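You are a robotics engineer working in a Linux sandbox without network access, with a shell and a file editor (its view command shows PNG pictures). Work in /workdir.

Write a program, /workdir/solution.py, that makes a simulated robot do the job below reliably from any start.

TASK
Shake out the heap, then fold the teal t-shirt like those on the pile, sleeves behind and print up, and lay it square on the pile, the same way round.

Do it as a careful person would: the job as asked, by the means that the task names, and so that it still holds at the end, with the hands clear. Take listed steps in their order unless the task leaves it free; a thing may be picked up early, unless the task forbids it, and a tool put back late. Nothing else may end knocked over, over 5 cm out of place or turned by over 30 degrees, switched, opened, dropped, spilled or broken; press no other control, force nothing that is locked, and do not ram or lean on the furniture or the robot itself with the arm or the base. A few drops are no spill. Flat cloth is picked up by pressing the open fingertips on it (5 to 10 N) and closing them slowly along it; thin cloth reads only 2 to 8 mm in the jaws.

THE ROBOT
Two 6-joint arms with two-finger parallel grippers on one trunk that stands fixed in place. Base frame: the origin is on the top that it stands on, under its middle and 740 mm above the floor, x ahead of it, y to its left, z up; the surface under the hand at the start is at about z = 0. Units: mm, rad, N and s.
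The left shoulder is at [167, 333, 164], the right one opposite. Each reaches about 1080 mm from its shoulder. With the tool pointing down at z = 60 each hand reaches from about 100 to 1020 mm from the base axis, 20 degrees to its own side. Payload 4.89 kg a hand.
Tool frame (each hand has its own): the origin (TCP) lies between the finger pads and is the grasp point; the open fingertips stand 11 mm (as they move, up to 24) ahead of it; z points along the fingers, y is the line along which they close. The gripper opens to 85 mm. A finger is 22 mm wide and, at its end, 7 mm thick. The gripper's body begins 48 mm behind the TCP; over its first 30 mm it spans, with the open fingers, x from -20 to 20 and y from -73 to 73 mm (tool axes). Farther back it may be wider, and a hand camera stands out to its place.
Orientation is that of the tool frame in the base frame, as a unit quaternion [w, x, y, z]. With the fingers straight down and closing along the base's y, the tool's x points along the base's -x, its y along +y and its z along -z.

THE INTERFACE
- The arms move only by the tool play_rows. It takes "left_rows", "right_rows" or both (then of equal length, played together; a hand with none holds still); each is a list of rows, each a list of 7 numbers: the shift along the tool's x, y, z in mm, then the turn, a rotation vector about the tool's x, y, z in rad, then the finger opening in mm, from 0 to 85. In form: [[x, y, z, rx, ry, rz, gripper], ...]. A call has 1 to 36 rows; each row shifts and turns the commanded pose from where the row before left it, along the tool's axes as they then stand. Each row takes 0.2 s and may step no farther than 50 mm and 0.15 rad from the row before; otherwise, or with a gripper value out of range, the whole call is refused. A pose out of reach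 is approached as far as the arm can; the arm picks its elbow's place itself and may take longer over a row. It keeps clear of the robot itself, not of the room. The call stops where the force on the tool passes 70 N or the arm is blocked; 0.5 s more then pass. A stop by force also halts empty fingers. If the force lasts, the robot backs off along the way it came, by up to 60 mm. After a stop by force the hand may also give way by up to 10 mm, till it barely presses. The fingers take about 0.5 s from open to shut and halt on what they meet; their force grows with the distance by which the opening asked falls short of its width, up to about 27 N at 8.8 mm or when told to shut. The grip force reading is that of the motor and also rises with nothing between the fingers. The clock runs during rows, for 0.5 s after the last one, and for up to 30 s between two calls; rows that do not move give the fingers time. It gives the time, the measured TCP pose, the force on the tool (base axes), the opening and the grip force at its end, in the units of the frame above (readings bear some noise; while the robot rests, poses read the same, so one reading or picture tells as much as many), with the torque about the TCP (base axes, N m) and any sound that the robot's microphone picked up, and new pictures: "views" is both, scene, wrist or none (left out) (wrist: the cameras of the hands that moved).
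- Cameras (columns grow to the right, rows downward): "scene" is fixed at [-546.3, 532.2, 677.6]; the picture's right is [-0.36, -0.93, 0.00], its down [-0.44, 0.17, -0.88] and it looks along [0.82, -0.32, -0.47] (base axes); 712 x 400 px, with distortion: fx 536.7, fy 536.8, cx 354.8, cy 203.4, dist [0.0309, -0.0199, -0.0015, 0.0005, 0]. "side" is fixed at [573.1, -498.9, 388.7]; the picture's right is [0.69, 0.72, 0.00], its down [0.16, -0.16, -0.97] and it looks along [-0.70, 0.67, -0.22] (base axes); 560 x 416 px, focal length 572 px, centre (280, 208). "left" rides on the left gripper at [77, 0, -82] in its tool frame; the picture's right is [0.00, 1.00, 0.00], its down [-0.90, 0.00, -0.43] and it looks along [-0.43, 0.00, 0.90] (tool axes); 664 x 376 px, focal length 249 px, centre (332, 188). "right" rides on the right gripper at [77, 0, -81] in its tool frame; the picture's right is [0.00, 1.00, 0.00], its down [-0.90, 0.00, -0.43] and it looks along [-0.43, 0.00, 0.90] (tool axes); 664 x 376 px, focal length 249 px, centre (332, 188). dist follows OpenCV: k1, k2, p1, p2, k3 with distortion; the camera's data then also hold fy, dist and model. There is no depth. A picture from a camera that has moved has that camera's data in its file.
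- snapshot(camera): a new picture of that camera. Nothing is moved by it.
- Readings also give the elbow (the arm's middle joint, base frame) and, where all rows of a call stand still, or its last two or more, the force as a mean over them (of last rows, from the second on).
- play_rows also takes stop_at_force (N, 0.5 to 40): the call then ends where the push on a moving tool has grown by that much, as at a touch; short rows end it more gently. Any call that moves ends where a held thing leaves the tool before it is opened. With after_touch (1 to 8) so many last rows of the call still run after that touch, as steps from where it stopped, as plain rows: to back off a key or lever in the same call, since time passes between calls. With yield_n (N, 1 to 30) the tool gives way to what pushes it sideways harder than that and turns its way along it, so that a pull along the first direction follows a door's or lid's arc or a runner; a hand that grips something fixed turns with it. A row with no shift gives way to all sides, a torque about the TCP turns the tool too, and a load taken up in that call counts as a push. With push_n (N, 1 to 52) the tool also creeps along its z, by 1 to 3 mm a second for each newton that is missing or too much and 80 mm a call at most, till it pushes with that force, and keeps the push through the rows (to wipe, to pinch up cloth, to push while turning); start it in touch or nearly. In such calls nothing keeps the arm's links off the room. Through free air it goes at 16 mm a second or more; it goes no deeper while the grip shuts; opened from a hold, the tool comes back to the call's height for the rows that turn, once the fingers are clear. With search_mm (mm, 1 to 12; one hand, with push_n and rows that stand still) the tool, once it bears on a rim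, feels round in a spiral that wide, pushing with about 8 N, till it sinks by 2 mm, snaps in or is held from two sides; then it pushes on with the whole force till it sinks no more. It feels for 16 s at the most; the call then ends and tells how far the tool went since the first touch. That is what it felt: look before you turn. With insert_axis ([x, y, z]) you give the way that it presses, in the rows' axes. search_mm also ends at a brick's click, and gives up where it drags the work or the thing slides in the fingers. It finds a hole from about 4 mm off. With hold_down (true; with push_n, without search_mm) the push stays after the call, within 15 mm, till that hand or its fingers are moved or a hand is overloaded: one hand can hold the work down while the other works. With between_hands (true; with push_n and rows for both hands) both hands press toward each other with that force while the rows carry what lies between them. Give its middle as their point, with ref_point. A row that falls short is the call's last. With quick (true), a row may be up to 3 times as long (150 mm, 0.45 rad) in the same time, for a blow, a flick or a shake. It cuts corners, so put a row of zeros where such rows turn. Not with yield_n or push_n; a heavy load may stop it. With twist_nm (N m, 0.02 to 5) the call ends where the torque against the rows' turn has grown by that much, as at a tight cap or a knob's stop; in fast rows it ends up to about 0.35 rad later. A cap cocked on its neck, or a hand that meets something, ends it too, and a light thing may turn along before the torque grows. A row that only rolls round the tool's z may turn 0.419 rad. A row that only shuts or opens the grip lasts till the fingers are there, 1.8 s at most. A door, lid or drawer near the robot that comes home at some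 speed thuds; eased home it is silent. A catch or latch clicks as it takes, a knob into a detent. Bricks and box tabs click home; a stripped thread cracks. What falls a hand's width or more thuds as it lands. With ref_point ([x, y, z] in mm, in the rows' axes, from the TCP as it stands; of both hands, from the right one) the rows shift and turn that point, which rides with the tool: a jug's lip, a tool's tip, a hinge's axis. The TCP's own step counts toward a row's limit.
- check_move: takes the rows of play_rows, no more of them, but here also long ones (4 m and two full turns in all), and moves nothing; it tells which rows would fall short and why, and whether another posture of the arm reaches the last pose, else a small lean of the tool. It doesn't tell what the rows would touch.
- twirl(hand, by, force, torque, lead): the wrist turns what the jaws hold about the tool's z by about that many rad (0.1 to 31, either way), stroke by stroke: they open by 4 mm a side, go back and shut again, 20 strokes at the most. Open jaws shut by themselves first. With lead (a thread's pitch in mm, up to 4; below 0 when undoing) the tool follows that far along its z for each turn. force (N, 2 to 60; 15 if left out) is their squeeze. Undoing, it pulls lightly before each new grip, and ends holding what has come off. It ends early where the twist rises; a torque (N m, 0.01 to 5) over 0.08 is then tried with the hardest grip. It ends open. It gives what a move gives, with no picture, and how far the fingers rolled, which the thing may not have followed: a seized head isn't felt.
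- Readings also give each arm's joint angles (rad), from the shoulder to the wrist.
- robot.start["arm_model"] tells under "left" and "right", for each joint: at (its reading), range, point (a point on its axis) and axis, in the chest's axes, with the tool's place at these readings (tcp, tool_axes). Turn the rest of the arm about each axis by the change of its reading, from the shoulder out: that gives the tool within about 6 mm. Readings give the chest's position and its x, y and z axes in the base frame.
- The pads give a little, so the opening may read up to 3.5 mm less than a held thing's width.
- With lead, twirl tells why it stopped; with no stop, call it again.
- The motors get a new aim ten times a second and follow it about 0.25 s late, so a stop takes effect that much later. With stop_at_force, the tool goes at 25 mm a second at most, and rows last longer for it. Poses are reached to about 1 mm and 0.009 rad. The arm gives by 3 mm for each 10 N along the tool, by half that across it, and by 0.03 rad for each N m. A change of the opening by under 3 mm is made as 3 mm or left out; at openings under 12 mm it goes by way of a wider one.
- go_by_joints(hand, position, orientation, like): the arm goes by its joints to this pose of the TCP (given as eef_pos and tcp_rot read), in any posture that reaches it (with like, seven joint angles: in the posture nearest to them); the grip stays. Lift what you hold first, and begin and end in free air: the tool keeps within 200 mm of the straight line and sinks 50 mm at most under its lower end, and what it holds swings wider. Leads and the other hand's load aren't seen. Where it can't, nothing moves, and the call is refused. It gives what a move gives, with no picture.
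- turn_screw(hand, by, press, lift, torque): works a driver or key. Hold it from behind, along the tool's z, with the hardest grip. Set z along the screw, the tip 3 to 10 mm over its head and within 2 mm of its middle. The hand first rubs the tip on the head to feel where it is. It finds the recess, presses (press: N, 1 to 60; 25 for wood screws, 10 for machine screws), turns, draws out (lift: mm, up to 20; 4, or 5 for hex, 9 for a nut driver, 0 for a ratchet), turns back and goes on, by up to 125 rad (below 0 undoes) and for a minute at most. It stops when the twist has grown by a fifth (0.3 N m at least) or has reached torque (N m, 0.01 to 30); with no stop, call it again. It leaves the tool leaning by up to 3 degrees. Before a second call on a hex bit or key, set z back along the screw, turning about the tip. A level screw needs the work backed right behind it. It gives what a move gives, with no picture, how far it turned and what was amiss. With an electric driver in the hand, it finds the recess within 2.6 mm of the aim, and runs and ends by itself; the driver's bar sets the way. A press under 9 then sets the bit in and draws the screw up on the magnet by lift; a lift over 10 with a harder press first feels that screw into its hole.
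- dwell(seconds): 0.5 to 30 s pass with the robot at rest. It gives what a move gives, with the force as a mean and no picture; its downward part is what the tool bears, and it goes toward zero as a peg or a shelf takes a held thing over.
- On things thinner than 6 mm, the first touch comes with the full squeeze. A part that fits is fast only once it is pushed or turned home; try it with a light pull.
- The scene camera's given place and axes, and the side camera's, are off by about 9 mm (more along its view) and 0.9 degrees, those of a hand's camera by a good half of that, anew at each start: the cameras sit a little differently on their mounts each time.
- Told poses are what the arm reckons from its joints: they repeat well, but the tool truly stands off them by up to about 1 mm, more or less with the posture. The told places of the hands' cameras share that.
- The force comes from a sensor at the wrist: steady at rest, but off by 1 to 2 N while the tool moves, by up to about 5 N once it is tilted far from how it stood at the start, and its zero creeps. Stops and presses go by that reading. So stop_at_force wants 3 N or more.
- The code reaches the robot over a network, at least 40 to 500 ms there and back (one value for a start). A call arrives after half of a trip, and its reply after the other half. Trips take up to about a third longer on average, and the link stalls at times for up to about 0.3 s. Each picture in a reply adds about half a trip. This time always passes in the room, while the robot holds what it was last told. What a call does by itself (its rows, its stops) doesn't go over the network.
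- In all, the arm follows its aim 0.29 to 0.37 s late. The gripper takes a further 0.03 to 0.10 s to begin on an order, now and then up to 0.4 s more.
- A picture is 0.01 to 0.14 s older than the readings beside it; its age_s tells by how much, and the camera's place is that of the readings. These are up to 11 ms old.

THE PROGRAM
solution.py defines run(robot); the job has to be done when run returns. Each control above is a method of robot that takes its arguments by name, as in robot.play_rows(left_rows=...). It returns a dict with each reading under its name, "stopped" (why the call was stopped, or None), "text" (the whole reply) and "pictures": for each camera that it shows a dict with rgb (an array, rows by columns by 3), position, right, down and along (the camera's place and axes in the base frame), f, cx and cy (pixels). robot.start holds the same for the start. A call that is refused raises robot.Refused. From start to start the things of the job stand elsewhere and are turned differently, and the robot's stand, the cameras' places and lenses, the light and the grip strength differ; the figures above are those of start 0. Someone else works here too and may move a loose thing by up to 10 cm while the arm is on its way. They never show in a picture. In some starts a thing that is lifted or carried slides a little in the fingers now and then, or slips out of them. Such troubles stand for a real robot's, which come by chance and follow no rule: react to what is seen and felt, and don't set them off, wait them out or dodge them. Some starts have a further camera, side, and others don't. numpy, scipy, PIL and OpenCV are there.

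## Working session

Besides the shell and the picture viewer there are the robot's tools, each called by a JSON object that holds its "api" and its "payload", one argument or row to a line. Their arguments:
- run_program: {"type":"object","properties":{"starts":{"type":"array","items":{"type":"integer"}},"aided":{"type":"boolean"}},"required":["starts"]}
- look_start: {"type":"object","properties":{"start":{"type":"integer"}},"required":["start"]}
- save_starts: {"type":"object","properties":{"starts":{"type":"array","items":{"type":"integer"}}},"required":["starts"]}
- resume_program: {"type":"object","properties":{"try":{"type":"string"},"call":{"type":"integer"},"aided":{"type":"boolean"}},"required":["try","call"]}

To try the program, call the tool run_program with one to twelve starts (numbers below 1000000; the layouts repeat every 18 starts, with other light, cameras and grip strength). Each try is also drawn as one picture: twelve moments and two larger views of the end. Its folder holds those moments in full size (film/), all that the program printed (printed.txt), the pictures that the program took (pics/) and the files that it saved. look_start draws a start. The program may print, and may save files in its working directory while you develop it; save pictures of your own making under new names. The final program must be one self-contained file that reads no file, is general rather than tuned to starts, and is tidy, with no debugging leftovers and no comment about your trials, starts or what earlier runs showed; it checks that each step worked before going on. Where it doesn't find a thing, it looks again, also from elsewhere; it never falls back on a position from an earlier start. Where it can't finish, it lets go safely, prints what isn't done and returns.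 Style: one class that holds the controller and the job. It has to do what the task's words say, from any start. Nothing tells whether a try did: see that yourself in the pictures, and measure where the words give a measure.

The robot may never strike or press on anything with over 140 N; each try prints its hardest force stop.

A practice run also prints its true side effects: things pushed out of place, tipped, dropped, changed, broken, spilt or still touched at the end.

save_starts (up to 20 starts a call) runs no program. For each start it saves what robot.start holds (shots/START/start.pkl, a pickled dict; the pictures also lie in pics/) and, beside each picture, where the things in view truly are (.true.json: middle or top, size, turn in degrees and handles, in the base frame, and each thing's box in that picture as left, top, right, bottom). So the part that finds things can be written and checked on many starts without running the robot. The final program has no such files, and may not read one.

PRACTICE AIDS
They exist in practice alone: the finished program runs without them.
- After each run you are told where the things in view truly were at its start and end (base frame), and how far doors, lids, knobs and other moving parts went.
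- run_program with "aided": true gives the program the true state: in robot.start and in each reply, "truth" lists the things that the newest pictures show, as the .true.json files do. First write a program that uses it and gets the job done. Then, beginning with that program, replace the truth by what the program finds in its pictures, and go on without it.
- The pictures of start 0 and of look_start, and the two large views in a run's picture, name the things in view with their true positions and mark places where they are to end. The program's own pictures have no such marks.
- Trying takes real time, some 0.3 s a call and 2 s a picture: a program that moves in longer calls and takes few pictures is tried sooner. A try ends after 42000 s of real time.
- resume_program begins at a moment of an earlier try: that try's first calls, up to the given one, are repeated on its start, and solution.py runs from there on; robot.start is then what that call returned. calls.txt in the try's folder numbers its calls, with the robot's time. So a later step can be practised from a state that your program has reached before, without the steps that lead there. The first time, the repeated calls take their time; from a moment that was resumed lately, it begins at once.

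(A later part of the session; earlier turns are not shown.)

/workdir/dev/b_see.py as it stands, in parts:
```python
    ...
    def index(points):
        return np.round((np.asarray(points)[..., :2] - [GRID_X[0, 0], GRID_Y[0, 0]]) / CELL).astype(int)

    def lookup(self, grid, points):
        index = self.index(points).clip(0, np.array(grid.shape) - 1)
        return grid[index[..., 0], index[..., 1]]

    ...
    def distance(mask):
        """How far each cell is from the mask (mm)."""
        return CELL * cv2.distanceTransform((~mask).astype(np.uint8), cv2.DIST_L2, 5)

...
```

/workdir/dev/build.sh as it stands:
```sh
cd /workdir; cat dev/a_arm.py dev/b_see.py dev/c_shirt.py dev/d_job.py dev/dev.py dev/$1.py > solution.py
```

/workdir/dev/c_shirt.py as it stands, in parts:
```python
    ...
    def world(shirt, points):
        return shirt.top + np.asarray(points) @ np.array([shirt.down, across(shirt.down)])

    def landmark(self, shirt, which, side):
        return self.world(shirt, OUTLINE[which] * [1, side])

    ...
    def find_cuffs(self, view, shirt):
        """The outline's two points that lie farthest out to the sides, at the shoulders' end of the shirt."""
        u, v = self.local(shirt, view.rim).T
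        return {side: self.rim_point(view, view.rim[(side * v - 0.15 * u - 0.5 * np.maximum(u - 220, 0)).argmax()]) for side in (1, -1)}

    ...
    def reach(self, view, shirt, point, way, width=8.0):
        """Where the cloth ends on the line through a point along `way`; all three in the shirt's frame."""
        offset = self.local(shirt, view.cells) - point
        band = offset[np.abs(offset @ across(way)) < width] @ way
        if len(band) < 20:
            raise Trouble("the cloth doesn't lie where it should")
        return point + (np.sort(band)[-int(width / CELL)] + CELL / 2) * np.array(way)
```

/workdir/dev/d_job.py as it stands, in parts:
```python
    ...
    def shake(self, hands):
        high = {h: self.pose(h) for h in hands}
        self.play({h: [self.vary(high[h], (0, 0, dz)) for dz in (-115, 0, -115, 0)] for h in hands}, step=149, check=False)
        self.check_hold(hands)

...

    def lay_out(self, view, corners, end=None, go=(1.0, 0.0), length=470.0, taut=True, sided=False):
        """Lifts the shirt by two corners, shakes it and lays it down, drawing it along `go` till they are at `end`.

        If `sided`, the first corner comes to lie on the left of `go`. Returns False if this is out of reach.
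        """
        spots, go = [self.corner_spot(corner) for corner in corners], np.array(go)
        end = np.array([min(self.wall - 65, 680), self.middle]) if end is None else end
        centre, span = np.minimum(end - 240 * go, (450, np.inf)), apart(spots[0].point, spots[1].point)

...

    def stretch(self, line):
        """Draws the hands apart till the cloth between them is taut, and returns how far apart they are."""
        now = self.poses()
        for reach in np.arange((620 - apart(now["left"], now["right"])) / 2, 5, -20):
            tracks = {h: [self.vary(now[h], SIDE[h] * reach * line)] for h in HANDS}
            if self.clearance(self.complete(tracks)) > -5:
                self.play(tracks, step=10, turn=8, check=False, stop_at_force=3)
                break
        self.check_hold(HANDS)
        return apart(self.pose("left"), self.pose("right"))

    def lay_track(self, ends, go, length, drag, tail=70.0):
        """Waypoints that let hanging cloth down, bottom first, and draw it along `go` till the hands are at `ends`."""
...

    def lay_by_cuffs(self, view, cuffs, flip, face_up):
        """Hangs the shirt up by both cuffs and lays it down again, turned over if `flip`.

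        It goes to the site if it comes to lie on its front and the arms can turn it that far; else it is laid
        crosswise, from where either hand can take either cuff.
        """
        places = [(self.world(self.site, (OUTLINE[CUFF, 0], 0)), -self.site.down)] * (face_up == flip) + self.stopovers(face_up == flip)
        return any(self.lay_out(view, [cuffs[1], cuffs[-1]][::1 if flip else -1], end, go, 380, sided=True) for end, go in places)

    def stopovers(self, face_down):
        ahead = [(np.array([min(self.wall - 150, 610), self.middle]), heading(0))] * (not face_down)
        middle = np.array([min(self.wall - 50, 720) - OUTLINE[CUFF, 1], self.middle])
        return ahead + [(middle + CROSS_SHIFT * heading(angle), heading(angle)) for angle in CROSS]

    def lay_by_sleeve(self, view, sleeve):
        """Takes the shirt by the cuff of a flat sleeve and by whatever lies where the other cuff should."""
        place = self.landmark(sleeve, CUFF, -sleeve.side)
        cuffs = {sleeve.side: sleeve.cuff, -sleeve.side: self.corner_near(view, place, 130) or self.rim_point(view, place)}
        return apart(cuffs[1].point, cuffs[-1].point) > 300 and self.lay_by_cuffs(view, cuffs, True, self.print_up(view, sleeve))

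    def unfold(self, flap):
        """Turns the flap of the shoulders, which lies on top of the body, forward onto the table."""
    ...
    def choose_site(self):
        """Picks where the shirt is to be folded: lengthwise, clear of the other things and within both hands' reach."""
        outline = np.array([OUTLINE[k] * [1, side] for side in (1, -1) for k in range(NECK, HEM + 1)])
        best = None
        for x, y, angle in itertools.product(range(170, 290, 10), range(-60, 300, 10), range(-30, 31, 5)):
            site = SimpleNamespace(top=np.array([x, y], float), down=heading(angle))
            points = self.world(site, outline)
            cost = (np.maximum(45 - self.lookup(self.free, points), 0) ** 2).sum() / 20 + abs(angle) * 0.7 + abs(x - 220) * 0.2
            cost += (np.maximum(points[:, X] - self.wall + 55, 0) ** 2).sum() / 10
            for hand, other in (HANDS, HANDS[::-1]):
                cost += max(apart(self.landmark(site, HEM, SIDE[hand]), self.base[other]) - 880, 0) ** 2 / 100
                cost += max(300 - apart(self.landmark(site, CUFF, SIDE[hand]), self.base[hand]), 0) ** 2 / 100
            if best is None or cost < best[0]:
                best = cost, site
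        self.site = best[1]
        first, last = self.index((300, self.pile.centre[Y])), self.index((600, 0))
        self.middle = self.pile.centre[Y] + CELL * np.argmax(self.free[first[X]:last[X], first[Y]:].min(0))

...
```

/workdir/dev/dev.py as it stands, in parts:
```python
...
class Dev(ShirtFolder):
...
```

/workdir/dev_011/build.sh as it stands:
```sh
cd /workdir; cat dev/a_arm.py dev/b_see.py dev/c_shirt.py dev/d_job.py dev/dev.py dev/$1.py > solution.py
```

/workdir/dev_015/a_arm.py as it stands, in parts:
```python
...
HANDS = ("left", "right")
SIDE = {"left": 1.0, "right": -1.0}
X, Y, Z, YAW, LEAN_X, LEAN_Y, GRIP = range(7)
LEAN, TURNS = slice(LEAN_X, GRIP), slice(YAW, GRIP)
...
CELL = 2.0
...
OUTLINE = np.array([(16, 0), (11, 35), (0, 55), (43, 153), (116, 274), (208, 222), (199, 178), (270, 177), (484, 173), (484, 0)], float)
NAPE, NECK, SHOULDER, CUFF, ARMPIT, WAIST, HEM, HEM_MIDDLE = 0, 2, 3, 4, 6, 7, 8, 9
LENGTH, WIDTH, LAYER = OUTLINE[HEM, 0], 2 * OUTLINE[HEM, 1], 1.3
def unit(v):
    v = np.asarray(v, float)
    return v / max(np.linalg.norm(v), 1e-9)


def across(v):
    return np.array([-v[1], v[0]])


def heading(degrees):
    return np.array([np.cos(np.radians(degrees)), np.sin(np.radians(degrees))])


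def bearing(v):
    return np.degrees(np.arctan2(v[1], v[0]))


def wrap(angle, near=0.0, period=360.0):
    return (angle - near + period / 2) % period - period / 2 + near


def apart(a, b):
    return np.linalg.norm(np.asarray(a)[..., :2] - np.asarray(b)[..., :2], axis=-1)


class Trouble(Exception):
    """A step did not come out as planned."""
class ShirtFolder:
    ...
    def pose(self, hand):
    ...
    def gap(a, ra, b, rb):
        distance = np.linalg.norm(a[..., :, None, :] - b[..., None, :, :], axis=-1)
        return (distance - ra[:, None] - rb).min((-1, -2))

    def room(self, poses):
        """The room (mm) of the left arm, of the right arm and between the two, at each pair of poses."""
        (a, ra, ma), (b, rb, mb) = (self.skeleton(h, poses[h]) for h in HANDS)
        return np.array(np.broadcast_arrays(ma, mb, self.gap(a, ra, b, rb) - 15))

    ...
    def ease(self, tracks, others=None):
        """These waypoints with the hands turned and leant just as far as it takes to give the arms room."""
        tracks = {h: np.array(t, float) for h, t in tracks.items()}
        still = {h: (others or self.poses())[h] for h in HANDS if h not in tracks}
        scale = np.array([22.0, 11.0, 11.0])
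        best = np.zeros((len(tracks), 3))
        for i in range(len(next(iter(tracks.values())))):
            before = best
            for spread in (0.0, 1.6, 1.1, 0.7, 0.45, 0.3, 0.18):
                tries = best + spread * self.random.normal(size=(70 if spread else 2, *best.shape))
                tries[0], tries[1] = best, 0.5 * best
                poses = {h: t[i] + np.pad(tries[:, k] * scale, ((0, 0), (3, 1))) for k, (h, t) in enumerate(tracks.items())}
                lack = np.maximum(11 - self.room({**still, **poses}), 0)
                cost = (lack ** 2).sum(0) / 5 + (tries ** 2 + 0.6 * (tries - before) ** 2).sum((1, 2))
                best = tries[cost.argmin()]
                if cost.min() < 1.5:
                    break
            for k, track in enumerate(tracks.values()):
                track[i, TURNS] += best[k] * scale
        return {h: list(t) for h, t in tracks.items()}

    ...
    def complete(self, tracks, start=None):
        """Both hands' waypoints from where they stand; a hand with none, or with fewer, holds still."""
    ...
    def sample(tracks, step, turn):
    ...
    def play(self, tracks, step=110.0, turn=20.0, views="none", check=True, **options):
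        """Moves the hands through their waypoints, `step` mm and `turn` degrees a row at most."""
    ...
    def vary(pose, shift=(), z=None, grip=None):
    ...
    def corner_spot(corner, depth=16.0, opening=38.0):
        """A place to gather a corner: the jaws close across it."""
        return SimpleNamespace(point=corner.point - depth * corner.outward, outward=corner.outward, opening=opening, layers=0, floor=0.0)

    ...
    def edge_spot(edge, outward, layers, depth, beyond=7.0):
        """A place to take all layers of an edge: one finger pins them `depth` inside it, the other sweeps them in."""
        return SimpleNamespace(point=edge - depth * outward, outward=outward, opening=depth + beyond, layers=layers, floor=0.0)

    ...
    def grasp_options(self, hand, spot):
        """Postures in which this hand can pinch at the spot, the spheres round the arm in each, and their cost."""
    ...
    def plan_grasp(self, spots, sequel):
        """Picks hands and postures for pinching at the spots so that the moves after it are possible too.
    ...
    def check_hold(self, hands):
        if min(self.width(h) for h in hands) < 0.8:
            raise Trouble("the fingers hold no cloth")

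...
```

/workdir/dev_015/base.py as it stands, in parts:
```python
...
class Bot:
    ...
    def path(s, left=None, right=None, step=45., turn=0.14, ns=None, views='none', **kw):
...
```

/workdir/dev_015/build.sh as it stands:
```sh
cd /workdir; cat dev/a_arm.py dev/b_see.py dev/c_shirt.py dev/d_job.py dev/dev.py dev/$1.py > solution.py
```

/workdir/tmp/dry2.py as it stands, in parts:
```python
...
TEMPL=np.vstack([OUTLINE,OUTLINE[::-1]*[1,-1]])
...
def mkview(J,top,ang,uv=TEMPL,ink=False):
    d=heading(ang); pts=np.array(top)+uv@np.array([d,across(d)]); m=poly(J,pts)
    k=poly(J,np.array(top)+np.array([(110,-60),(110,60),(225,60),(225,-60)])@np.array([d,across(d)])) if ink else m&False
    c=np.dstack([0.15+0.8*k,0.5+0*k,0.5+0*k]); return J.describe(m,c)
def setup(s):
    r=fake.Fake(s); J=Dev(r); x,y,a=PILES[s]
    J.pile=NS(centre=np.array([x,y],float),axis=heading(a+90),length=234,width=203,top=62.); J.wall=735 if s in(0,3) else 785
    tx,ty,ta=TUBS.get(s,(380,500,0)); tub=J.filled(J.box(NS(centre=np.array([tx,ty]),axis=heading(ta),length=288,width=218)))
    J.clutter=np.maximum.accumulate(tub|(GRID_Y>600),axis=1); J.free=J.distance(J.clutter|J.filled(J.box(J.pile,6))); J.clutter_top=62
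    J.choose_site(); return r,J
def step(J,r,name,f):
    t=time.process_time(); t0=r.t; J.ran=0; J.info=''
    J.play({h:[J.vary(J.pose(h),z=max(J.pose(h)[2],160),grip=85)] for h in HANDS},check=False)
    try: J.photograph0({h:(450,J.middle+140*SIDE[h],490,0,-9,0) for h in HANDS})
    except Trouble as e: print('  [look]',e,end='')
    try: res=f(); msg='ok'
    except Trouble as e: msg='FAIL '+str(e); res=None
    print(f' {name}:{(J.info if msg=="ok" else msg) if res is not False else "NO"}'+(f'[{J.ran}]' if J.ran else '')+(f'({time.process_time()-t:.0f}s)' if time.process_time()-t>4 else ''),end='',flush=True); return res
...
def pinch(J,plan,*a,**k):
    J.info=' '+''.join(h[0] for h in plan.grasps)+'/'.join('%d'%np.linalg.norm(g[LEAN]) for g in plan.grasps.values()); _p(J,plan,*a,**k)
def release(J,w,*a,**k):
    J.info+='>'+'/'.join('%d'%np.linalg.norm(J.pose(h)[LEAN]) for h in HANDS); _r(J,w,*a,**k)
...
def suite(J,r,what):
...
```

```bash
cd /workdir; python3 - <<'E'
p='/workdir/dev/a_arm.py'; s=open(p).read()
old=s[s.index("        for i in range(len(next(iter(tracks.values())))):"):s.index("                poses = {h: t[i] + np.pad(")]
new='''        for i in range(len(next(iter(tracks.values())))):
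            before = best
            off_base = np.array([[0, *unit(self.base[h] - t[i, :2]) * max(270 - apart(t[i], self.base[h]), 0) / 60] for h, t in tracks.items()])
            for spread in (0.0, 1.6, 1.1, 0.7, 0.45, 0.3, 0.18):
                tries = best + spread * self.random.normal(size=(70 if spread else 3, *best.shape))
                tries[:3] = best, 0.5 * best, off_base
'''
s=s.replace(old,new); open(p,'w').write(s)

p='/workdir/dev/b_see.py'; s=open(p).read()
s=s.replace("return CELL * cv2.distanceTransform((~mask).astype(np.uint8), cv2.DIST_L2, 5)","return CELL * np.minimum(cv2.distanceTransform((~mask).astype(np.uint8), cv2.DIST_L2, 5), 999)")
open(p,'w').write(s)

p='/workdir/dev/d_job.py'; s=open(p).read()
old=s[s.index('    def lay_out('):s.index('    def stretch(')]
new='''    def lay_out(self, view, corners, end=None, go=(1.0, 0.0), length=470.0, sided=False):
        """Lifts the shirt by two corners, shakes it and lays it down, drawing it along `go` till they are at `end`.

        If `sided`, the first corner comes to lie on the left of `go`. Returns False if this is out of reach.
        """
        spots, go = [self.corner_spot(corner) for corner in corners], np.array(go)
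        end = np.array([min(self.wall - 65, 680), self.middle]) if end is None else end
        line = across(go) if go[X] > 0.5 else -across(go)
        start, span = (spots[0].point + spots[1].point) / 2, apart(spots[0].point, spots[1].point)
        centre = np.array([np.clip(end[X] - 240 * go[X], 400, 450), end[Y] - 160 * go[Y]])

        def sequel(shut, spot_of):
            first, last = wrap(bearing(spot_of["left"].point - spot_of["right"].point), 90), wrap(bearing(line), 90)
            if abs(first - 90) > 125 or (sided and spot_of["left" if go[X] > 0.5 else "right"] is not spots[0]):
                return None
            tracks = {h: [self.vary(shut[h], z=60)] for h in HANDS}
            for hand, grasp in shut.items():
                twist = 0.8 * wrap(first + 90 * (1 - SIDE[hand]) - bearing(spot_of[hand].outward))
                for part, z in ((0.15, 190), (0.4, 330), (0.7, 440), (1, 510)):
                    place = start + (centre - start) * part + SIDE[hand] * span / 2 * heading(first + (last - first) * part)
                    tracks[hand].append([*place, z, grasp[YAW] + (last - first + twist) * part, *grasp[LEAN] * (1 - part), 0])
                tracks[hand].append([*(place + end - centre), 20, tracks[hand][-1][YAW], 0, 0, 0])
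            return tracks

        plan = self.plan_grasp(spots, sequel)
        if plan is None:
            return False
        self.pinch(plan)
        self.play({h: track[:-1] for h, track in plan.tracks.items()}, step=80)
        self.check_hold(HANDS)
        span = self.stretch(line) - 9
        self.shake(HANDS)
        ends = {h: np.array([*(end + SIDE[h] * span / 2 * line), 12, plan.tracks[h][-1][YAW], 0, 0, 0]) for h in HANDS}
        self.play(self.lay_track(ends, go, length, 40), step=62)
        self.held = [self.pose(h)[:2] for h in HANDS]
        self.release({h: 14 * unit(go + 0.7 * SIDE[h] * line) for h in HANDS})
        return True

'''
s=s.replace(old,new)
old=s[s.index('    def lay_by_cuffs('):s.index('    def lay_by_sleeve(')]
new='''    def lay_by_cuffs(self, view, cuffs, flip, face_up):
        """Hangs the shirt up by both cuffs and lays it down again; the flap comes on top if it is turned over as `flip` says.

        It goes to the site if it then lies on its front and the arms can turn it that far. Else it is laid
        crosswise, from where either hand can take either cuff.
        """
        middle = np.array([min(self.wall - 50, 720) - OUTLINE[CUFF, 1], self.middle])
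        crosswise = [(middle + 135 * heading(angle), heading(angle), turn) for turn in (flip, not flip) for angle in (-90, 90)]
        if face_up == flip:
            straight = self.world(self.site, (OUTLINE[CUFF, 0], 0)), -self.site.down, flip
        else:
            straight = np.array([min(self.wall - 145, 610), self.middle]), heading(0), flip
        return any(self.lay_out(view, [cuffs[1], cuffs[-1]][::1 if turn else -1], end, go, 380, sided=True)
                   for end, go, turn in [straight] + crosswise)

'''
s=s.replace(old,new)
open(p,'w').write(s)
E
sh dev/build.sh x1
cat > tmp/dry3.py <<'E'
import sys; A=sys.argv[1:]; sys.argv=['x']; sys.path.insert(0,'/workdir/tmp')
exec(open('/workdir/tmp/dry2.py').read().split("if __name__")[0])
TEE=np.array([(122,274),(205,222),(199,178),(484,173),(484,-173),(199,-178),(205,-222),(122,-274)],float)
def tee(J,end,go,uv=TEE):
    sh=NS(top=np.array(end)+122*np.array(go),down=-np.array(go)); v=mkview(J,sh.top,bearing(sh.down),uv); return v,sh,J.find_cuffs(v,sh)
_lo=Dev.lay_out
def lay_out(J,v,c,end=None,go=(1,0),*a,**k):
    ok=_lo(J,v,c,end,go,*a,**k)
    if ok: J.info+=' go%d'%bearing(go); J.lastlay=(end,np.array(go))
    return ok
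Dev.lay_out=lay_out
def lay(J,r,name,src,flip,up,uv=TEE):
    v,sh,c=tee(J,*src,uv); J.lastlay=None
    step(J,r,name,lambda:J.lay_by_cuffs(v,c,flip,up)); return J.lastlay
def unf(J,r,src):
    v,sh,c=tee(J,*src); fl=NS(crease={s:J.world(sh,(122,90*s)) for s in (1,-1)},edges={s:J.world(sh,(220,90*s)) for s in (1,-1)})
    step(J,r,'unfold',lambda:J.unfold(fl))
if __name__=='__main__':
  for s in map(int,A[0].split(',')):
    r,J=setup(s); print('\ns',s,'site',J.site.top,round(bearing(J.site.down)),'mid',J.middle,end='')
    far=(np.array([min(J.wall-65,680),J.middle]),heading(0))
    site=lay(J,r,'AK',far,True,True); unf(J,r,site)
    a=lay(J,r,'AF',far,False,True); unf(J,r,a); lay(J,r,'>site',a,True,True,TEMPL)
    print('\n   ',end='')
    c=lay(J,r,'BK',far,False,False); c and lay(J,r,'>site',c,True,True)
    c=lay(J,r,'BF',far,True,False); c and unf(J,r,c); c and lay(J,r,'>site',c,True,True,TEMPL)
  print()
E
(python3 tmp/dry3.py 5,0,4,7,1,2,3,6 > tmp/o1 2>&1 & python3 tmp/dry3.py 8,9,10,11,14,15,17 > tmp/o2 2>&1; wait); cat tmp/o1 tmp/o2
```

```text
s 5 site [220. 100.] -15 mid 58.0 AK: rl0/0>3/5 go165[382] unfold: lr0/0>12/16 AF: lr0/0>0/0 go0[420] unfold: rl0/0>5/5 >site: rl0/0>4/7 go165[382]
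    BK: rl0/0>0/8 go-90[420] >site: rl0/0>2/7 go165[382] BF: rl0/0>3/7 go-90[420] unfold: lr0/0>10/23 >site: rl0/0>2/10 go165[382]
s 0 site [170. 200.] -25 mid 168.0 AK: rl0/0>9/3 go155[363] unfold: lr0/0>7/7 AF: lr0/0>0/0 go0[382] unfold: rl0/0>3/2 >site: rl0/0>8/4 go155[363]
    BK: rl0/0>1/7 go-90[382] >site: rl0/0>7/3 go155[363] BF: rl0/0>5/13 go-90[363] unfold: lr0/0>20/22 >site: rl0/0>21/8 go155[363]
s 4 site [220. 130.] -25 mid 76.0 AK: rl0/0>2/10 go155[363] unfold: lr0/0>8/17 AF: lr0/0>0/0 go0[420] unfold: rl0/0>8/4 >site: rl0/0>2/9 go155[363]
    BK: rl0/0>8/4 go-90[420] >site: rl0/0>1/10 go155[363] BF: rl0/0>4/4 go-90[420] unfold: lr0/0>15/21 >site: rl0/0>1/8 go155[363]
s 7 site [210. 220.] -25 mid 184.0 AK: rl0/0>3/7 go155[363] unfold: lr0/0>3/11 AF: lr0/0>13/1 go0[420] unfold: rl0/0>6/5 >site: rl0/0>0/7 go155[363]
    BK: rl0/0>2/4 go-90[336] >site: rl0/0>1/6 go155[363] BF: rl0/0>5/4 go-90[336] unfold: lr0/0>16/23 >site: rl0/0>2/6 go155[363]
s 1 site [220. 190.] -25 mid 158.0 AK: rl0/0>2/9 go155[363] unfold: lr0/0>1/17 AF: lr0/0>1/0 go0[420] unfold: rl0/0>5/6 >site: rl0/0>2/8 go155[363]
    BK: rl0/0>5/2 go-90[363] >site: rl0/0>1/9 go155[363] BF: rl0/0>5/6 go-90[363] unfold: lr0/0>14/18 >site: rl0/0>1/8 go155[363]
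s 2 site [210. 100.] -10 mid 90.0 AK:FAIL no room to lay the shirt downTraceback (most recent call last):
  File "/workdir/tmp/dry3.py", line 22, in <module>
    site=lay(J,r,'AK',far,True,True); unf(J,r,site)
                                      ~~~^^^^^^^^^^
  File "/workdir/tmp/dry3.py", line 16, in unf
    v,sh,c=tee(J,*src); fl=NS(crease={s:J.world(sh,(122,90*s)) for s in (1,-1)},edges={s:J.world(sh,(220,90*s)) for s in (1,-1)})
           ~~~^^^^^^^^
TypeError: Value after * must be an iterable, not NoneType

s 8 site [220.  80.] -10 mid 69.0 AK: rl0/0>1/0 go170[401] unfold: lr0/0>15/26 AF: lr0/0>0/0 go0[420] unfold: rl0/0>5/8 >site: rl0/0>2/0 go170[401]
    BK: rl0/0>6/3 go-90[420] >site: rl0/0>2/0 go170[401] BF: rl0/0>3/7 go-90[420] unfold: lr0/0>23/16 >site: rl0/0>2/0 go170[401]
s 9 site [220.  90.] -10 mid 84.0 AK: rl0/0>2/14 go170[401] unfold: lr0/0>16/20 AF: lr0/0>0/0 go0[420] unfold: rl0/0>6/6 >site: rl0/0>2/9 go170[401]
    BK: rl0/0>2/8 go-90[420] >site: rl0/0>3/11 go170[401] BF: rl0/0>1/9 go-90[420] unfold: lr0/0>15/19 >site: rl0/0>1/10 go170[401]
s 10 site [220. 120.] -30 mid 54.0 AK:FAIL no room to lay the shirt downTraceback (most recent call last):
  File "/workdir/tmp/dry3.py", line 22, in <module>
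    site=lay(J,r,'AK',far,True,True); unf(J,r,site)
                                      ~~~^^^^^^^^^^
  File "/workdir/tmp/dry3.py", line 16, in unf
    v,sh,c=tee(J,*src); fl=NS(crease={s:J.world(sh,(122,90*s)) for s in (1,-1)},edges={s:J.world(sh,(220,90*s)) for s in (1,-1)})
           ~~~^^^^^^^^
TypeError: Value after * must be an iterable, not NoneType
```

```bash
cd /workdir; cat > tmp/t2.py <<'E'
import sys; A=sys.argv[1:]; sys.argv=['x']; sys.path.insert(0,'/workdir/tmp')
exec(open('/workdir/tmp/dry2.py').read().split("if __name__")[0])
def pair(J,spots):
    best=(999,'-')
    for order in itertools.permutations(HANDS,2):
        o=[J.grasp_options(h,s) for h,s in zip(order,spots)]
        if any(len(x[0])==0 for x in o): continue
        (pa,a,ra,ca),(pb,b,rb,cb)=o; room=J.gap(a[:,None],ra,b[None],rb)-12
        c=np.where(room>0,ca[:,None]+cb-np.minimum(room,30)/3,999); i,j=np.unravel_index(c.argmin(),c.shape)
        if c[i,j]<best[0]: best=(c[i,j],order[0][0]+'%d/%d'%(np.linalg.norm(pa[i,LEAN]),np.linalg.norm(pb[j,LEAN])))
    return best[1]
def E(J,sh,p,way,l,d): return J.edge_spot(J.world(sh,p),J.world(sh,way)-sh.top,l,d)
for s in map(int,A[0].split(',')):
    r,J=setup(s); print('s',s,'wall',J.wall,'mid',J.middle)
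    for a in (0,-8,-16,-24,-32):
        x=min(J.wall-30-517*np.cos(np.radians(a))-265*abs(np.sin(np.radians(a))),230)
        best=None
        for y in range(-40,320,10):
            sh=NS(top=np.array([x,y]),down=heading(a)); pts=J.world(sh,np.array([OUTLINE[k]*[1,sd] for sd in(1,-1) for k in range(NECK,HEM+1)]))
            f=J.lookup(J.free,pts).min()
            if best is None or min(f,30)>best[0]+1: best=(min(f,30),sh)
        f,sh=best
        print('  a',a,'top',sh.top.round(),'free',round(f),'fold',*[pair(J,[E(J,sh,(130,266*sd),(0,sd),2,26),E(J,sh,(462,173*sd),(0,sd),2,26)]) for sd in (1,-1)],
          'half',pair(J,[E(J,sh,(484,76*sd),(1,0),4,30) for sd in (1,-1)]),'collar',pair(J,[E(J,sh,(10,76*sd),(-1,0),8,36) for sd in (1,-1)]),'foldend',pair(J,[E(J,sh,(245,76*sd),(1,0),8,36) for sd in (1,-1)]))
E
(python3 tmp/t2.py 0,3,7,14,17,1 > tmp/o1 2>&1 & python3 tmp/t2.py 2,4,5,6,10,15 > tmp/o2 2>&1; wait); cat tmp/o1 tmp/o2
```

```text
s 0 wall 735 mid 168.0
  a 0 top [188. -40.] free 0 fold l0/0 - half l5/6 collar l0/0 foldend -
  a -8 top [156. 140.] free 10 fold l13/0 - half l0/0 collar l22/13 foldend l0/0
  a -16 top [135. 160.] free 25 fold l0/0 l0/0 half l0/0 collar - foldend l0/0
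  a -24 top [125. 210.] free 8 fold l22/0 - half l0/0 collar - foldend l0/0
  a -32 top [126. -40.] free 28 fold l0/0 - half l0/0 collar l0/0 foldend -
s 3 wall 735 mid 193.0
  a 0 top [188. 190.] free 8 fold - r22/0 half l6/5 collar l22/13 foldend l0/0
  a -8 top [156. 190.] free 18 fold r6/0 - half l0/0 collar - foldend l0/0
  a -16 top [135. 210.] free 23 fold l0/0 l0/0 half l0/0 collar - foldend l0/0
  a -24 top [125. 210.] free 30 fold l0/0 r0/0 half l0/0 collar - foldend l0/0
  a -32 top [126. 270.] free 30 fold l0/0 r0/5 half l0/0 collar - foldend l0/0
s 7 wall 785 mid 184.0
  a 0 top [230 190] free 26 fold - r0/0 half l0/0 collar l22/13 foldend l0/0
  a -8 top [206. 190.] free 30 fold l0/22 r22/0 half l0/0 collar l22/13 foldend l0/0
  a -16 top [185. 190.] free 30 fold l0/0 l0/0 half l0/0 collar - foldend l0/0
  a -24 top [175. 200.] free 30 fold l0/0 l0/0 half l0/0 collar - foldend l0/0
  a -32 top [176. 210.] free 30 fold l0/0 r0/0 half l0/0 collar - foldend l0/0
s 14 wall 785 mid 202.0
  a 0 top [230 180] free 29 fold - r0/0 half l0/0 collar l22/13 foldend l0/0
  a -8 top [206. 210.] free 18 fold l13/22 r21/0 half l0/0 collar - foldend l0/0
  a -16 top [185. 240.] free 7 fold l13/22 - half l0/0 collar - foldend l0/0
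  a -24 top [175. 260.] free 22 fold l0/0 l22/0 half l0/0 collar - foldend l0/0
  a -32 top [176. 260.] free 29 fold l0/0 r0/0 half l0/0 collar - foldend l0/0
s 17 wall 785 mid 155.0
  a 0 top [230 170] free 29 fold r6/13 l13/0 half l0/0 collar l12/0 foldend l0/0
  a -8 top [206. 180.] free 30 fold r0/0 r0/0 half l0/0 collar l22/13 foldend l0/0
  a -16 top [185. 180.] free 30 fold l0/0 l0/0 half l0/0 collar l22/13 foldend l0/0
  a -24 top [175. 180.] free 30 fold l0/0 l0/0 half l0/0 collar - foldend l0/0
  a -32 top [176. 190.] free 30 fold l0/0 r0/0 half l0/0 collar - foldend l0/0
s 1 wall 785 mid 158.0
  a 0 top [230 140] free 30 fold r0/0 r6/0 half l0/0 collar l13/0 foldend l0/0
  a -8 top [206. 160.] free 30 fold r0/0 r0/0 half l0/0 collar l13/0 foldend l0/0
  a -16 top [185. 170.] free 30 fold l0/0 l0/0 half l0/0 collar l22/13 foldend l0/0
  a -24 top [175. 170.] free 30 fold l0/0 r22/0 half l0/0 collar l22/22 foldend l0/0
  a -32 top [176. 170.] free 30 fold l0/0 l0/0 half l0/0 collar - foldend l0/0
s 2 wall 785 mid 90.0
  a 0 top [230 100] free 19 fold - - half l0/0 collar l0/0 foldend l0/0
  a -8 top [206.  80.] free 30 fold l0/0 r0/0 half l0/0 collar l0/0 foldend l0/0
  a -16 top [185. 110.] free 30 fold l0/0 r0/0 half l0/0 collar l6/0 foldend l0/0
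  a -24 top [175. 150.] free 27 fold l0/0 r0/22 half l0/0 collar l22/13 foldend l0/0
  a -32 top [176. 200.] free 14 fold l22/0 r0/22 half l0/0 collar - foldend l0/0
s 4 wall 785 mid 76.0
  a 0 top [230  80] free 24 fold - r0/0 half l0/0 collar l0/0 foldend l0/0
  a -8 top [206.  90.] free 24 fold l0/0 - half l0/0 collar l0/0 foldend l0/0
  a -16 top [185. 110.] free 30 fold l0/0 r6/0 half l0/0 collar l6/0 foldend l0/0
  a -24 top [175. 100.] free 30 fold l0/0 r12/0 half l0/0 collar l6/0 foldend l0/0
  a -32 top [176. 110.] free 24 fold l0/0 - half l0/0 collar l6/6 foldend l0/0
s 5 wall 785 mid 58.0
  a 0 top [230  60] free 24 fold r6/0 - half l0/0 collar l0/0 foldend l0/0
  a -8 top [206.  80.] free 28 fold l0/0 l6/0 half l0/0 collar l0/0 foldend l0/0
  a -16 top [185.  70.] free 30 fold l0/0 r0/0 half l0/0 collar l0/0 foldend l0/0
  a -24 top [175.  80.] free 30 fold l0/0 l12/0 half l0/0 collar l0/0 foldend l0/0
  a -32 top [176. 180.] free 14 fold l0/0 r0/13 half l0/0 collar - foldend l0/0
s 6 wall 785 mid 74.0
  a 0 top [230  80] free 16 fold - - half l0/0 collar l0/0 foldend l0/0
  a -8 top [206. 100.] free 16 fold l22/0 - half l0/0 collar l0/0 foldend l0/0
  a -16 top [185. 110.] free 22 fold l0/0 - half l0/0 collar l6/0 foldend l0/0
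  a -24 top [175. 110.] free 30 fold l0/0 r0/0 half l0/0 collar l6/0 foldend l0/0
  a -32 top [176. 120.] free 30 fold l0/0 r12/0 half l0/0 collar l6/6 foldend l0/0
s 10 wall 785 mid 54.0
  a 0 top [230  40] free 10 fold - r22/0 half l0/0 collar l0/0 foldend l0/0
  a -8 top [206.  70.] free 2 fold - - half l0/0 collar l0/0 foldend l0/0
  a -16 top [185.  90.] free 4 fold - - half l0/0 collar l0/0 foldend l0/0
  a -24 top [175. 100.] free 25 fold l0/0 r12/0 half l0/0 collar l6/0 foldend l0/0
  a -32 top [176. 130.] free 28 fold l0/0 r0/0 half l0/0 collar - foldend l0/0
s 15 wall 785 mid 56.0
  a 0 top [230  40] free 26 fold l0/0 r13/0 half l0/0 collar l0/0 foldend l0/0
  a -8 top [206.  30.] free 30 fold l0/0 l13/22 half l0/0 collar l0/0 foldend l0/0
  a -16 top [185.  30.] free 30 fold l0/0 r13/0 half l0/0 collar l0/0 foldend l0/0
  a -24 top [175. 150.] free 8 fold l13/0 r0/22 half l0/0 collar l22/13 foldend l0/0
  a -32 top [176. 190.] free 12 fold l13/0 r0/13 half l0/0 collar - foldend l0/0
```

```bash
cd /workdir; python3 - <<'E'
p='/workdir/dev/d_job.py'; s=open(p).read()
old=s[s.index("        for x, y, angle in itertools.product(range(170, 290, 10)"):s.index("            if best is None or cost < best[0]:")]
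new='''        for x, y, angle in itertools.product(range(130, 270, 10), range(-60, 300, 10), range(-32, 33, 4)):
            site = SimpleNamespace(top=np.array([x, y], float), down=heading(angle))
            cost = (np.maximum(48 - self.lookup(self.free, self.world(site, outline)), 0) ** 2).sum() / 10
            cost += abs(angle) * 0.5 + max(230 - x, 0) ** 2 / 200
            for hand, other in (HANDS, HANDS[::-1]):
                cost += max(self.world(site, (LENGTH + 35, 262 * SIDE[hand]))[X] - self.wall + 35, 0) ** 2 / 25
                cost += max(apart(self.landmark(site, HEM, SIDE[hand]), self.base[other]) - 890, 0) ** 2 / 100
                cost += max(270 - apart(self.landmark(site, CUFF, SIDE[hand]), self.base[hand]), 0) ** 2 / 100
'''
s=s.replace(old,new); open(p,'w').write(s)
E
sh dev/build.sh x1
python3 - <<'E'
p='/workdir/tmp/dry3.py'; s=open(p).read()
s=s[:s.index("if __name__")]+'''if __name__=='__main__':
  for s in map(int,A[1].split(',')):
    r,J=setup(s); sh=J.site; print('\\ns',s,'site',J.site.top,round(bearing(J.site.down)),'free',*[round(float(J.lookup(J.free,J.landmark(sh,CUFF,k)))) for k in (1,-1)],end='')
    far=(np.array([min(J.wall-65,680),J.middle]),heading(0))
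    if 'k' in A[0]: site=lay(J,r,'AK',far,True,True); site and unf(J,r,site)
    if 'a' in A[0]: a=lay(J,r,'AF',far,False,True); a and unf(J,r,a); a and lay(J,r,'>site',a,True,True,TEMPL)
    if 'c' in A[0]:
        c=lay(J,r,'BK',far,False,False); c and lay(J,r,'>site',c,True,True)
        c=lay(J,r,'BF',far,True,False); c and unf(J,r,c); c and lay(J,r,'>site',c,True,True,TEMPL)
    suite(J,r,A[0])
  print()
'''
open(p,'w').write(s)
E
(python3 tmp/dry3.py kfbp 5,0,4,7,1,2,3,6 > tmp/o1 2>&1 & python3 tmp/dry3.py kfbp 8,9,10,11,14,15,17 > tmp/o2 2>&1; wait); cat tmp/o1 tmp/o2
```

```text
  File "/workdir/tmp/dry3.py", line 2
    exec(open('/workdir/tmp/dry2.py').read().split("if __name__=='__main__':
                                                   ^
SyntaxError: unterminated string literal (detected at line 2)
  File "/workdir/tmp/dry3.py", line 2
    exec(open('/workdir/tmp/dry2.py').read().split("if __name__=='__main__':
                                                   ^
SyntaxError: unterminated string literal (detected at line 2)
```

```bash
cd /workdir; cat > tmp/dry3.py <<'E'
import sys; A=sys.argv[1:]; sys.argv=['x']; sys.path.insert(0,'/workdir/tmp')
from dry2 import *
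TEE=np.array([(122,274),(205,222),(199,178),(484,173),(484,-173),(199,-178),(205,-222),(122,-274)],float)
def tee(J,end,go,uv=TEE):
    sh=NS(top=np.array(end)+122*np.array(go),down=-np.array(go)); v=mkview(J,sh.top,bearing(sh.down),uv); return v,sh,J.find_cuffs(v,sh)
_lo=Dev.lay_out
def lay_out(J,v,c,end=None,go=(1,0),*a,**k):
    ok=_lo(J,v,c,end,go,*a,**k)
    if ok: J.info+=' go%d'%bearing(go); J.lastlay=(end,np.array(go))
    return ok
Dev.lay_out=lay_out
def lay(J,r,name,src,flip,up,uv=TEE):
    v,sh,c=tee(J,*src,uv); J.lastlay=None
    step(J,r,name,lambda:J.lay_by_cuffs(v,c,flip,up)); return J.lastlay
def unf(J,r,src):
    v,sh,c=tee(J,*src); fl=NS(crease={s:J.world(sh,(122,90*s)) for s in (1,-1)},edges={s:J.world(sh,(220,90*s)) for s in (1,-1)})
    step(J,r,'unfold',lambda:J.unfold(fl))
if __name__=='__main__':
  for s in map(int,A[1].split(',')):
    r,J=setup(s); sh=J.site; print('\ns',s,'site',J.site.top,round(bearing(J.site.down)),'free',*[round(float(J.lookup(J.free,J.landmark(sh,CUFF,k)))) for k in (1,-1)],end='')
    far=(np.array([min(J.wall-65,680),J.middle]),heading(0))
    if 'k' in A[0]: site=lay(J,r,'AK',far,True,True); site and unf(J,r,site)
    if 'a' in A[0]: a=lay(J,r,'AF',far,False,True); a and unf(J,r,a); a and lay(J,r,'>site',a,True,True,TEMPL)
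    if 'c' in A[0]:
        c=lay(J,r,'BK',far,False,False); c and lay(J,r,'>site',c,True,True)
        c=lay(J,r,'BF',far,True,False); c and unf(J,r,c); c and lay(J,r,'>site',c,True,True,TEMPL)
    suite(J,r,A[0])
  print()
E
(python3 tmp/dry3.py kfbp 5,0,4,7,1,2,3,6 > tmp/o1 2>&1 & python3 tmp/dry3.py kfbp 8,9,10,11,14,15,17 > tmp/o2 2>&1; wait); cat tmp/o1 tmp/o2
```

```text
s 5 site [180.  90.] -16 free 44 45 AK: rl0/0>3/11 go164[420] unfold: lr0/0>12/16 fold+1: lr0/0>11/11 fold-1: rl0/0>13/11 half: lr0/0>11/11 pile-1: lr6/0>35/34[215] pile+1: lr0/0>10/18[218]
s 0 site [140. 180.] -20 free 23 83 AK: rl0/0>25/8 go160[401] unfold: lr0/0>15/2 fold+1: lr12/0>11/11 fold-1: rl0/13>12/11 half: lr0/0>6/5 pile-1:NO pile+1: lr0/0>14/13[218]
s 4 site [180. 110.] -20 free 48 44 AK: rl0/0>3/16 go160[382] unfold: lr0/0>24/11 fold+1: lr0/0>12/12 fold-1: rl0/0>11/11 half: lr0/0>7/13 pile-1: lr13/0>35/34[214] pile+1: lr0/0>12/18[218]
s 7 site [180. 210.] -20 free 64 64 AK: rl0/0>0/9 go160[401] unfold: lr0/0>8/7 fold+1: lr0/6>11/11 fold-1: lr0/0>11/11 half: lr0/0>4/8 pile-1:NO pile+1: lr0/0>15/26[218]
s 1 site [180. 190.] -16 free 60 54 AK: rl0/0>2/0 go164[420] unfold: lr0/0>7/13 fold+1: lr0/6>11/11 fold-1: rl0/0>11/11 half: lr0/0>5/11 pile-1:NO pile+1: lr0/0>16/18[218]
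s 2 site [200.  90.] -8 free 47 50 AK:FAIL no room to lay the shirt down fold+1: lr0/0>11/11 fold-1: rl0/0>11/11 half: lr0/0>11/11 pile-1: lr0/0>23/35[215] pile+1: lr0/0>21/9[218]
s 3 site [140. 240.] -28 free 44 140 AK: rl0/0>0/0 go152[382] unfold: lr0/0>17/4 fold+1: lr0/0>12/11 fold-1: rl0/0>12/5 half: lr0/0>11/4 pile-1:NO pile+1: lr0/0>19/19[217]
s 6 site [180. 130.] -24 free 45 46 AK: rl0/0>1/15 go156[401] unfold: lr0/0>7/9 fold+1: lr0/0>12/11 fold-1: rl0/0>11/12 half: lr0/0>6/11 pile-1: lr13/0>35/35[215] pile+1: lr0/0>15/23[218]

s 8 site [210.  70.] -4 free 56 44 AK: rl0/0>1/0 go176[420] unfold: lr0/0>18/17 fold+1: lr0/22>11/19 fold-1: rl0/0>11/11 half: lr0/0>11/11 pile-1: lr0/0>31/35[214] pile+1: lr0/0>17/26[218]
s 9 site [200.  90.] -8 free 46 48 AK: rl0/0>2/9 go172[420] unfold: lr0/0>19/13 fold+1: lr0/0>11/11 fold-1: rl0/0>11/11 half: lr0/0>11/11 pile-1: lr0/0>35/34[215] pile+1: lr0/0>32/33[208]
s 10 site [190. 130.] -32 free 40 90 AK: rl0/0>5/4 go148[382] unfold: lr0/0>6/9 fold+1: lr0/0>11/12 fold-1: rl0/0>10/6 half: lr0/0>8/10 pile-1: lr13/0>25/32[215] pile+1: lr0/0>23/21[218]
s 11 site [180. 180.] -16 free 92 50 AK: rl0/0>3/3 go164[420] unfold: lr0/0>6/15 fold+1: lr0/5>11/11 fold-1: rl0/0>11/11 half: lr0/0>4/11 pile-1: lr22/6>35/35[215] pile+1: lr0/0>17/20[218]
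s 14 site [180. 280.] -32 free 47 65 AK:FAIL no room to lay the shirt down fold+1: lr0/0>12/11 fold-1: lr0/0>11/11 half: lr0/0>14/9 pile-1:NO pile+1: lr0/0>20/20[218]
s 15 site [200.  40.] -8 free 46 43 AK: rl0/0>0/18 go172[420] unfold: lr0/0>19/19 fold+1: lr0/0>11/11 fold-1: rl0/0>11/11 half: lr0/0>11/11 pile-1: lr0/0>34/35[215] pile+1: lr0/0>8/19[218]
s 17 site [180. 190.] -16 free 59 50 AK: rl0/0>1/11 go164[420] unfold: lr0/0>9/11 fold+1: lr0/6>11/12 fold-1: rl0/0>11/11 half: lr0/0>2/10 pile-1:NO pile+1: lr0/0>11/19[218]
```

```bash
cd /workdir; cat > tmp/t3.py <<'E'
import sys; sys.argv=['x','k','0']; sys.path.insert(0,'/workdir/tmp')
from dry3 import *
np.set_printoptions(linewidth=200,suppress=True,precision=0)
def lt(J,ends,go,length,drag,tail=70.):
    top = min(J.pose(h)[Z] - ends[h][Z] for h in HANDS); run=400;low=383
    stations = [(run, top), (run, low)]
    stations += [(run + (tail - run) * part, low + (0.45 * tail - low) * part) for part in (0.3, 0.65, 1)] + [(0, 0)]
    t = J.ease({h: [J.vary(ends[h], (*(-go * back), up)) for back, up in stations] for h in HANDS})
    full=J.complete(t); print(); print(full['left']); print(full['right']); print(J.room(full)); print(J.room(J.sample(full,45,12)))
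    raise Trouble('x')
Dev.lay_track=lt
for s in (2,14):
    r,J=setup(s); far=(np.array([min(J.wall-65,680),J.middle]),heading(0)); lay(J,r,'AK',far,True,True)
E
python3 tmp/t3.py
```

```text
[[491. 342. 510.  76.  -0.  -0.   0.]
 [751. 304. 510.  66.  20.  -2.   0.]
 [751. 304. 395.  62.  20.  -0.   0.]
 [653. 318. 290.  69.  10.  -0.   0.]
 [539. 334. 167.  73.   5.  -0.   0.]
 [424. 350.  44.  76.   0.   0.   0.]
 [355. 360.  12.  76.   0.   0.   0.]]
[[ 409. -239.  510.  -92.   -0.    0.    0.]
 [ 671. -268.  510.  -89.    3.   -5.    0.]
 [ 671. -268.  395.  -92.    2.   -2.    0.]
 [ 573. -254.  290.  -92.    1.   -1.    0.]
 [ 458. -238.  167.  -92.    1.   -1.    0.]
 [ 344. -222.   44.  -92.    0.    0.    0.]
 [ 275. -212.   12.  -92.    0.    0.    0.]]
[[104.  10.  10.  93. 104.  21.  17.]
 [103.  19.  63. 110. 106.  -8.  19.]
 [321. 318. 317. 318. 320. 326. 295.]]
[[104. 106. 103.  95.  86.  76.  43.  10.  10.  10.  10.  31.  52.  72.  93. 107. 106. 105. 104.  89.  61.  36.  21.  21.  17.]
 [103. 103. 104.  95.  78.  59.  40.  19.  47.  64.  63.  88. 110. 110. 110. 109. 108. 107. 106.  84.  53.  22.  -8.  -4.  19.]
 [321. 320. 319. 319. 319. 318. 318. 318. 318. 317. 317. 317. 318. 318. 318. 318. 319. 319. 320. 321. 322. 324. 326. 315. 295.]]
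 AK:FAIL x
[[605. 383. 510.  52.   0.  -0.   0.]
 [771. 252. 510.  38.  41.  -1.   0.]
 [771. 252. 395.  42.  46.  -2.   0.]
 [687. 304. 290.  53.  16.  -2.   0.]
 [589. 365. 167.  56.   8.  -1.   0.]
 [491. 426.  44.  55.   3.   1.   0.]
 [431. 463.  12.  64.   0.  -0.   0.]]
[[ 295. -115.  510. -116.   -0.    0.    0.]
 [ 465. -238.  510. -109.    1.    0.    0.]
 [ 465. -238.  395. -107.   -0.    2.    0.]
 [ 381. -186.  290. -103.   -2.    2.    0.]
 [ 283. -125.  167. -104.   -1.    1.    0.]
 [ 185.  -64.   44. -102.    6.   -3.    0.]
 [ 125.  -26.   12. -101.    2.   -4.    0.]]
[[ 60.   3.   4.  71. 103.  68.  12.]
 [ 59. 104. 110. 110. 100.  -8.  12.]
 [222. 318. 318. 324. 254. 119.  80.]]
[[ 60.  72.  85.  76.  53.  28.   3.   3.   4.   4.  23.  41.  59.  71.  92. 104. 103. 103. 101. 100.  92.  68.  40.  12.]
 [ 59.  78.  96. 104. 104. 104. 104. 107. 109. 110. 110. 110. 110. 110. 109. 109. 108. 100.  84.  53.  22.  -8.  17.  12.]
 [222. 254. 287. 321. 323. 320. 318. 318. 318. 318. 318. 320. 321. 324. 328. 313. 287. 254. 215. 179. 146. 119.  96.  80.]]
 AK:FAIL x
```

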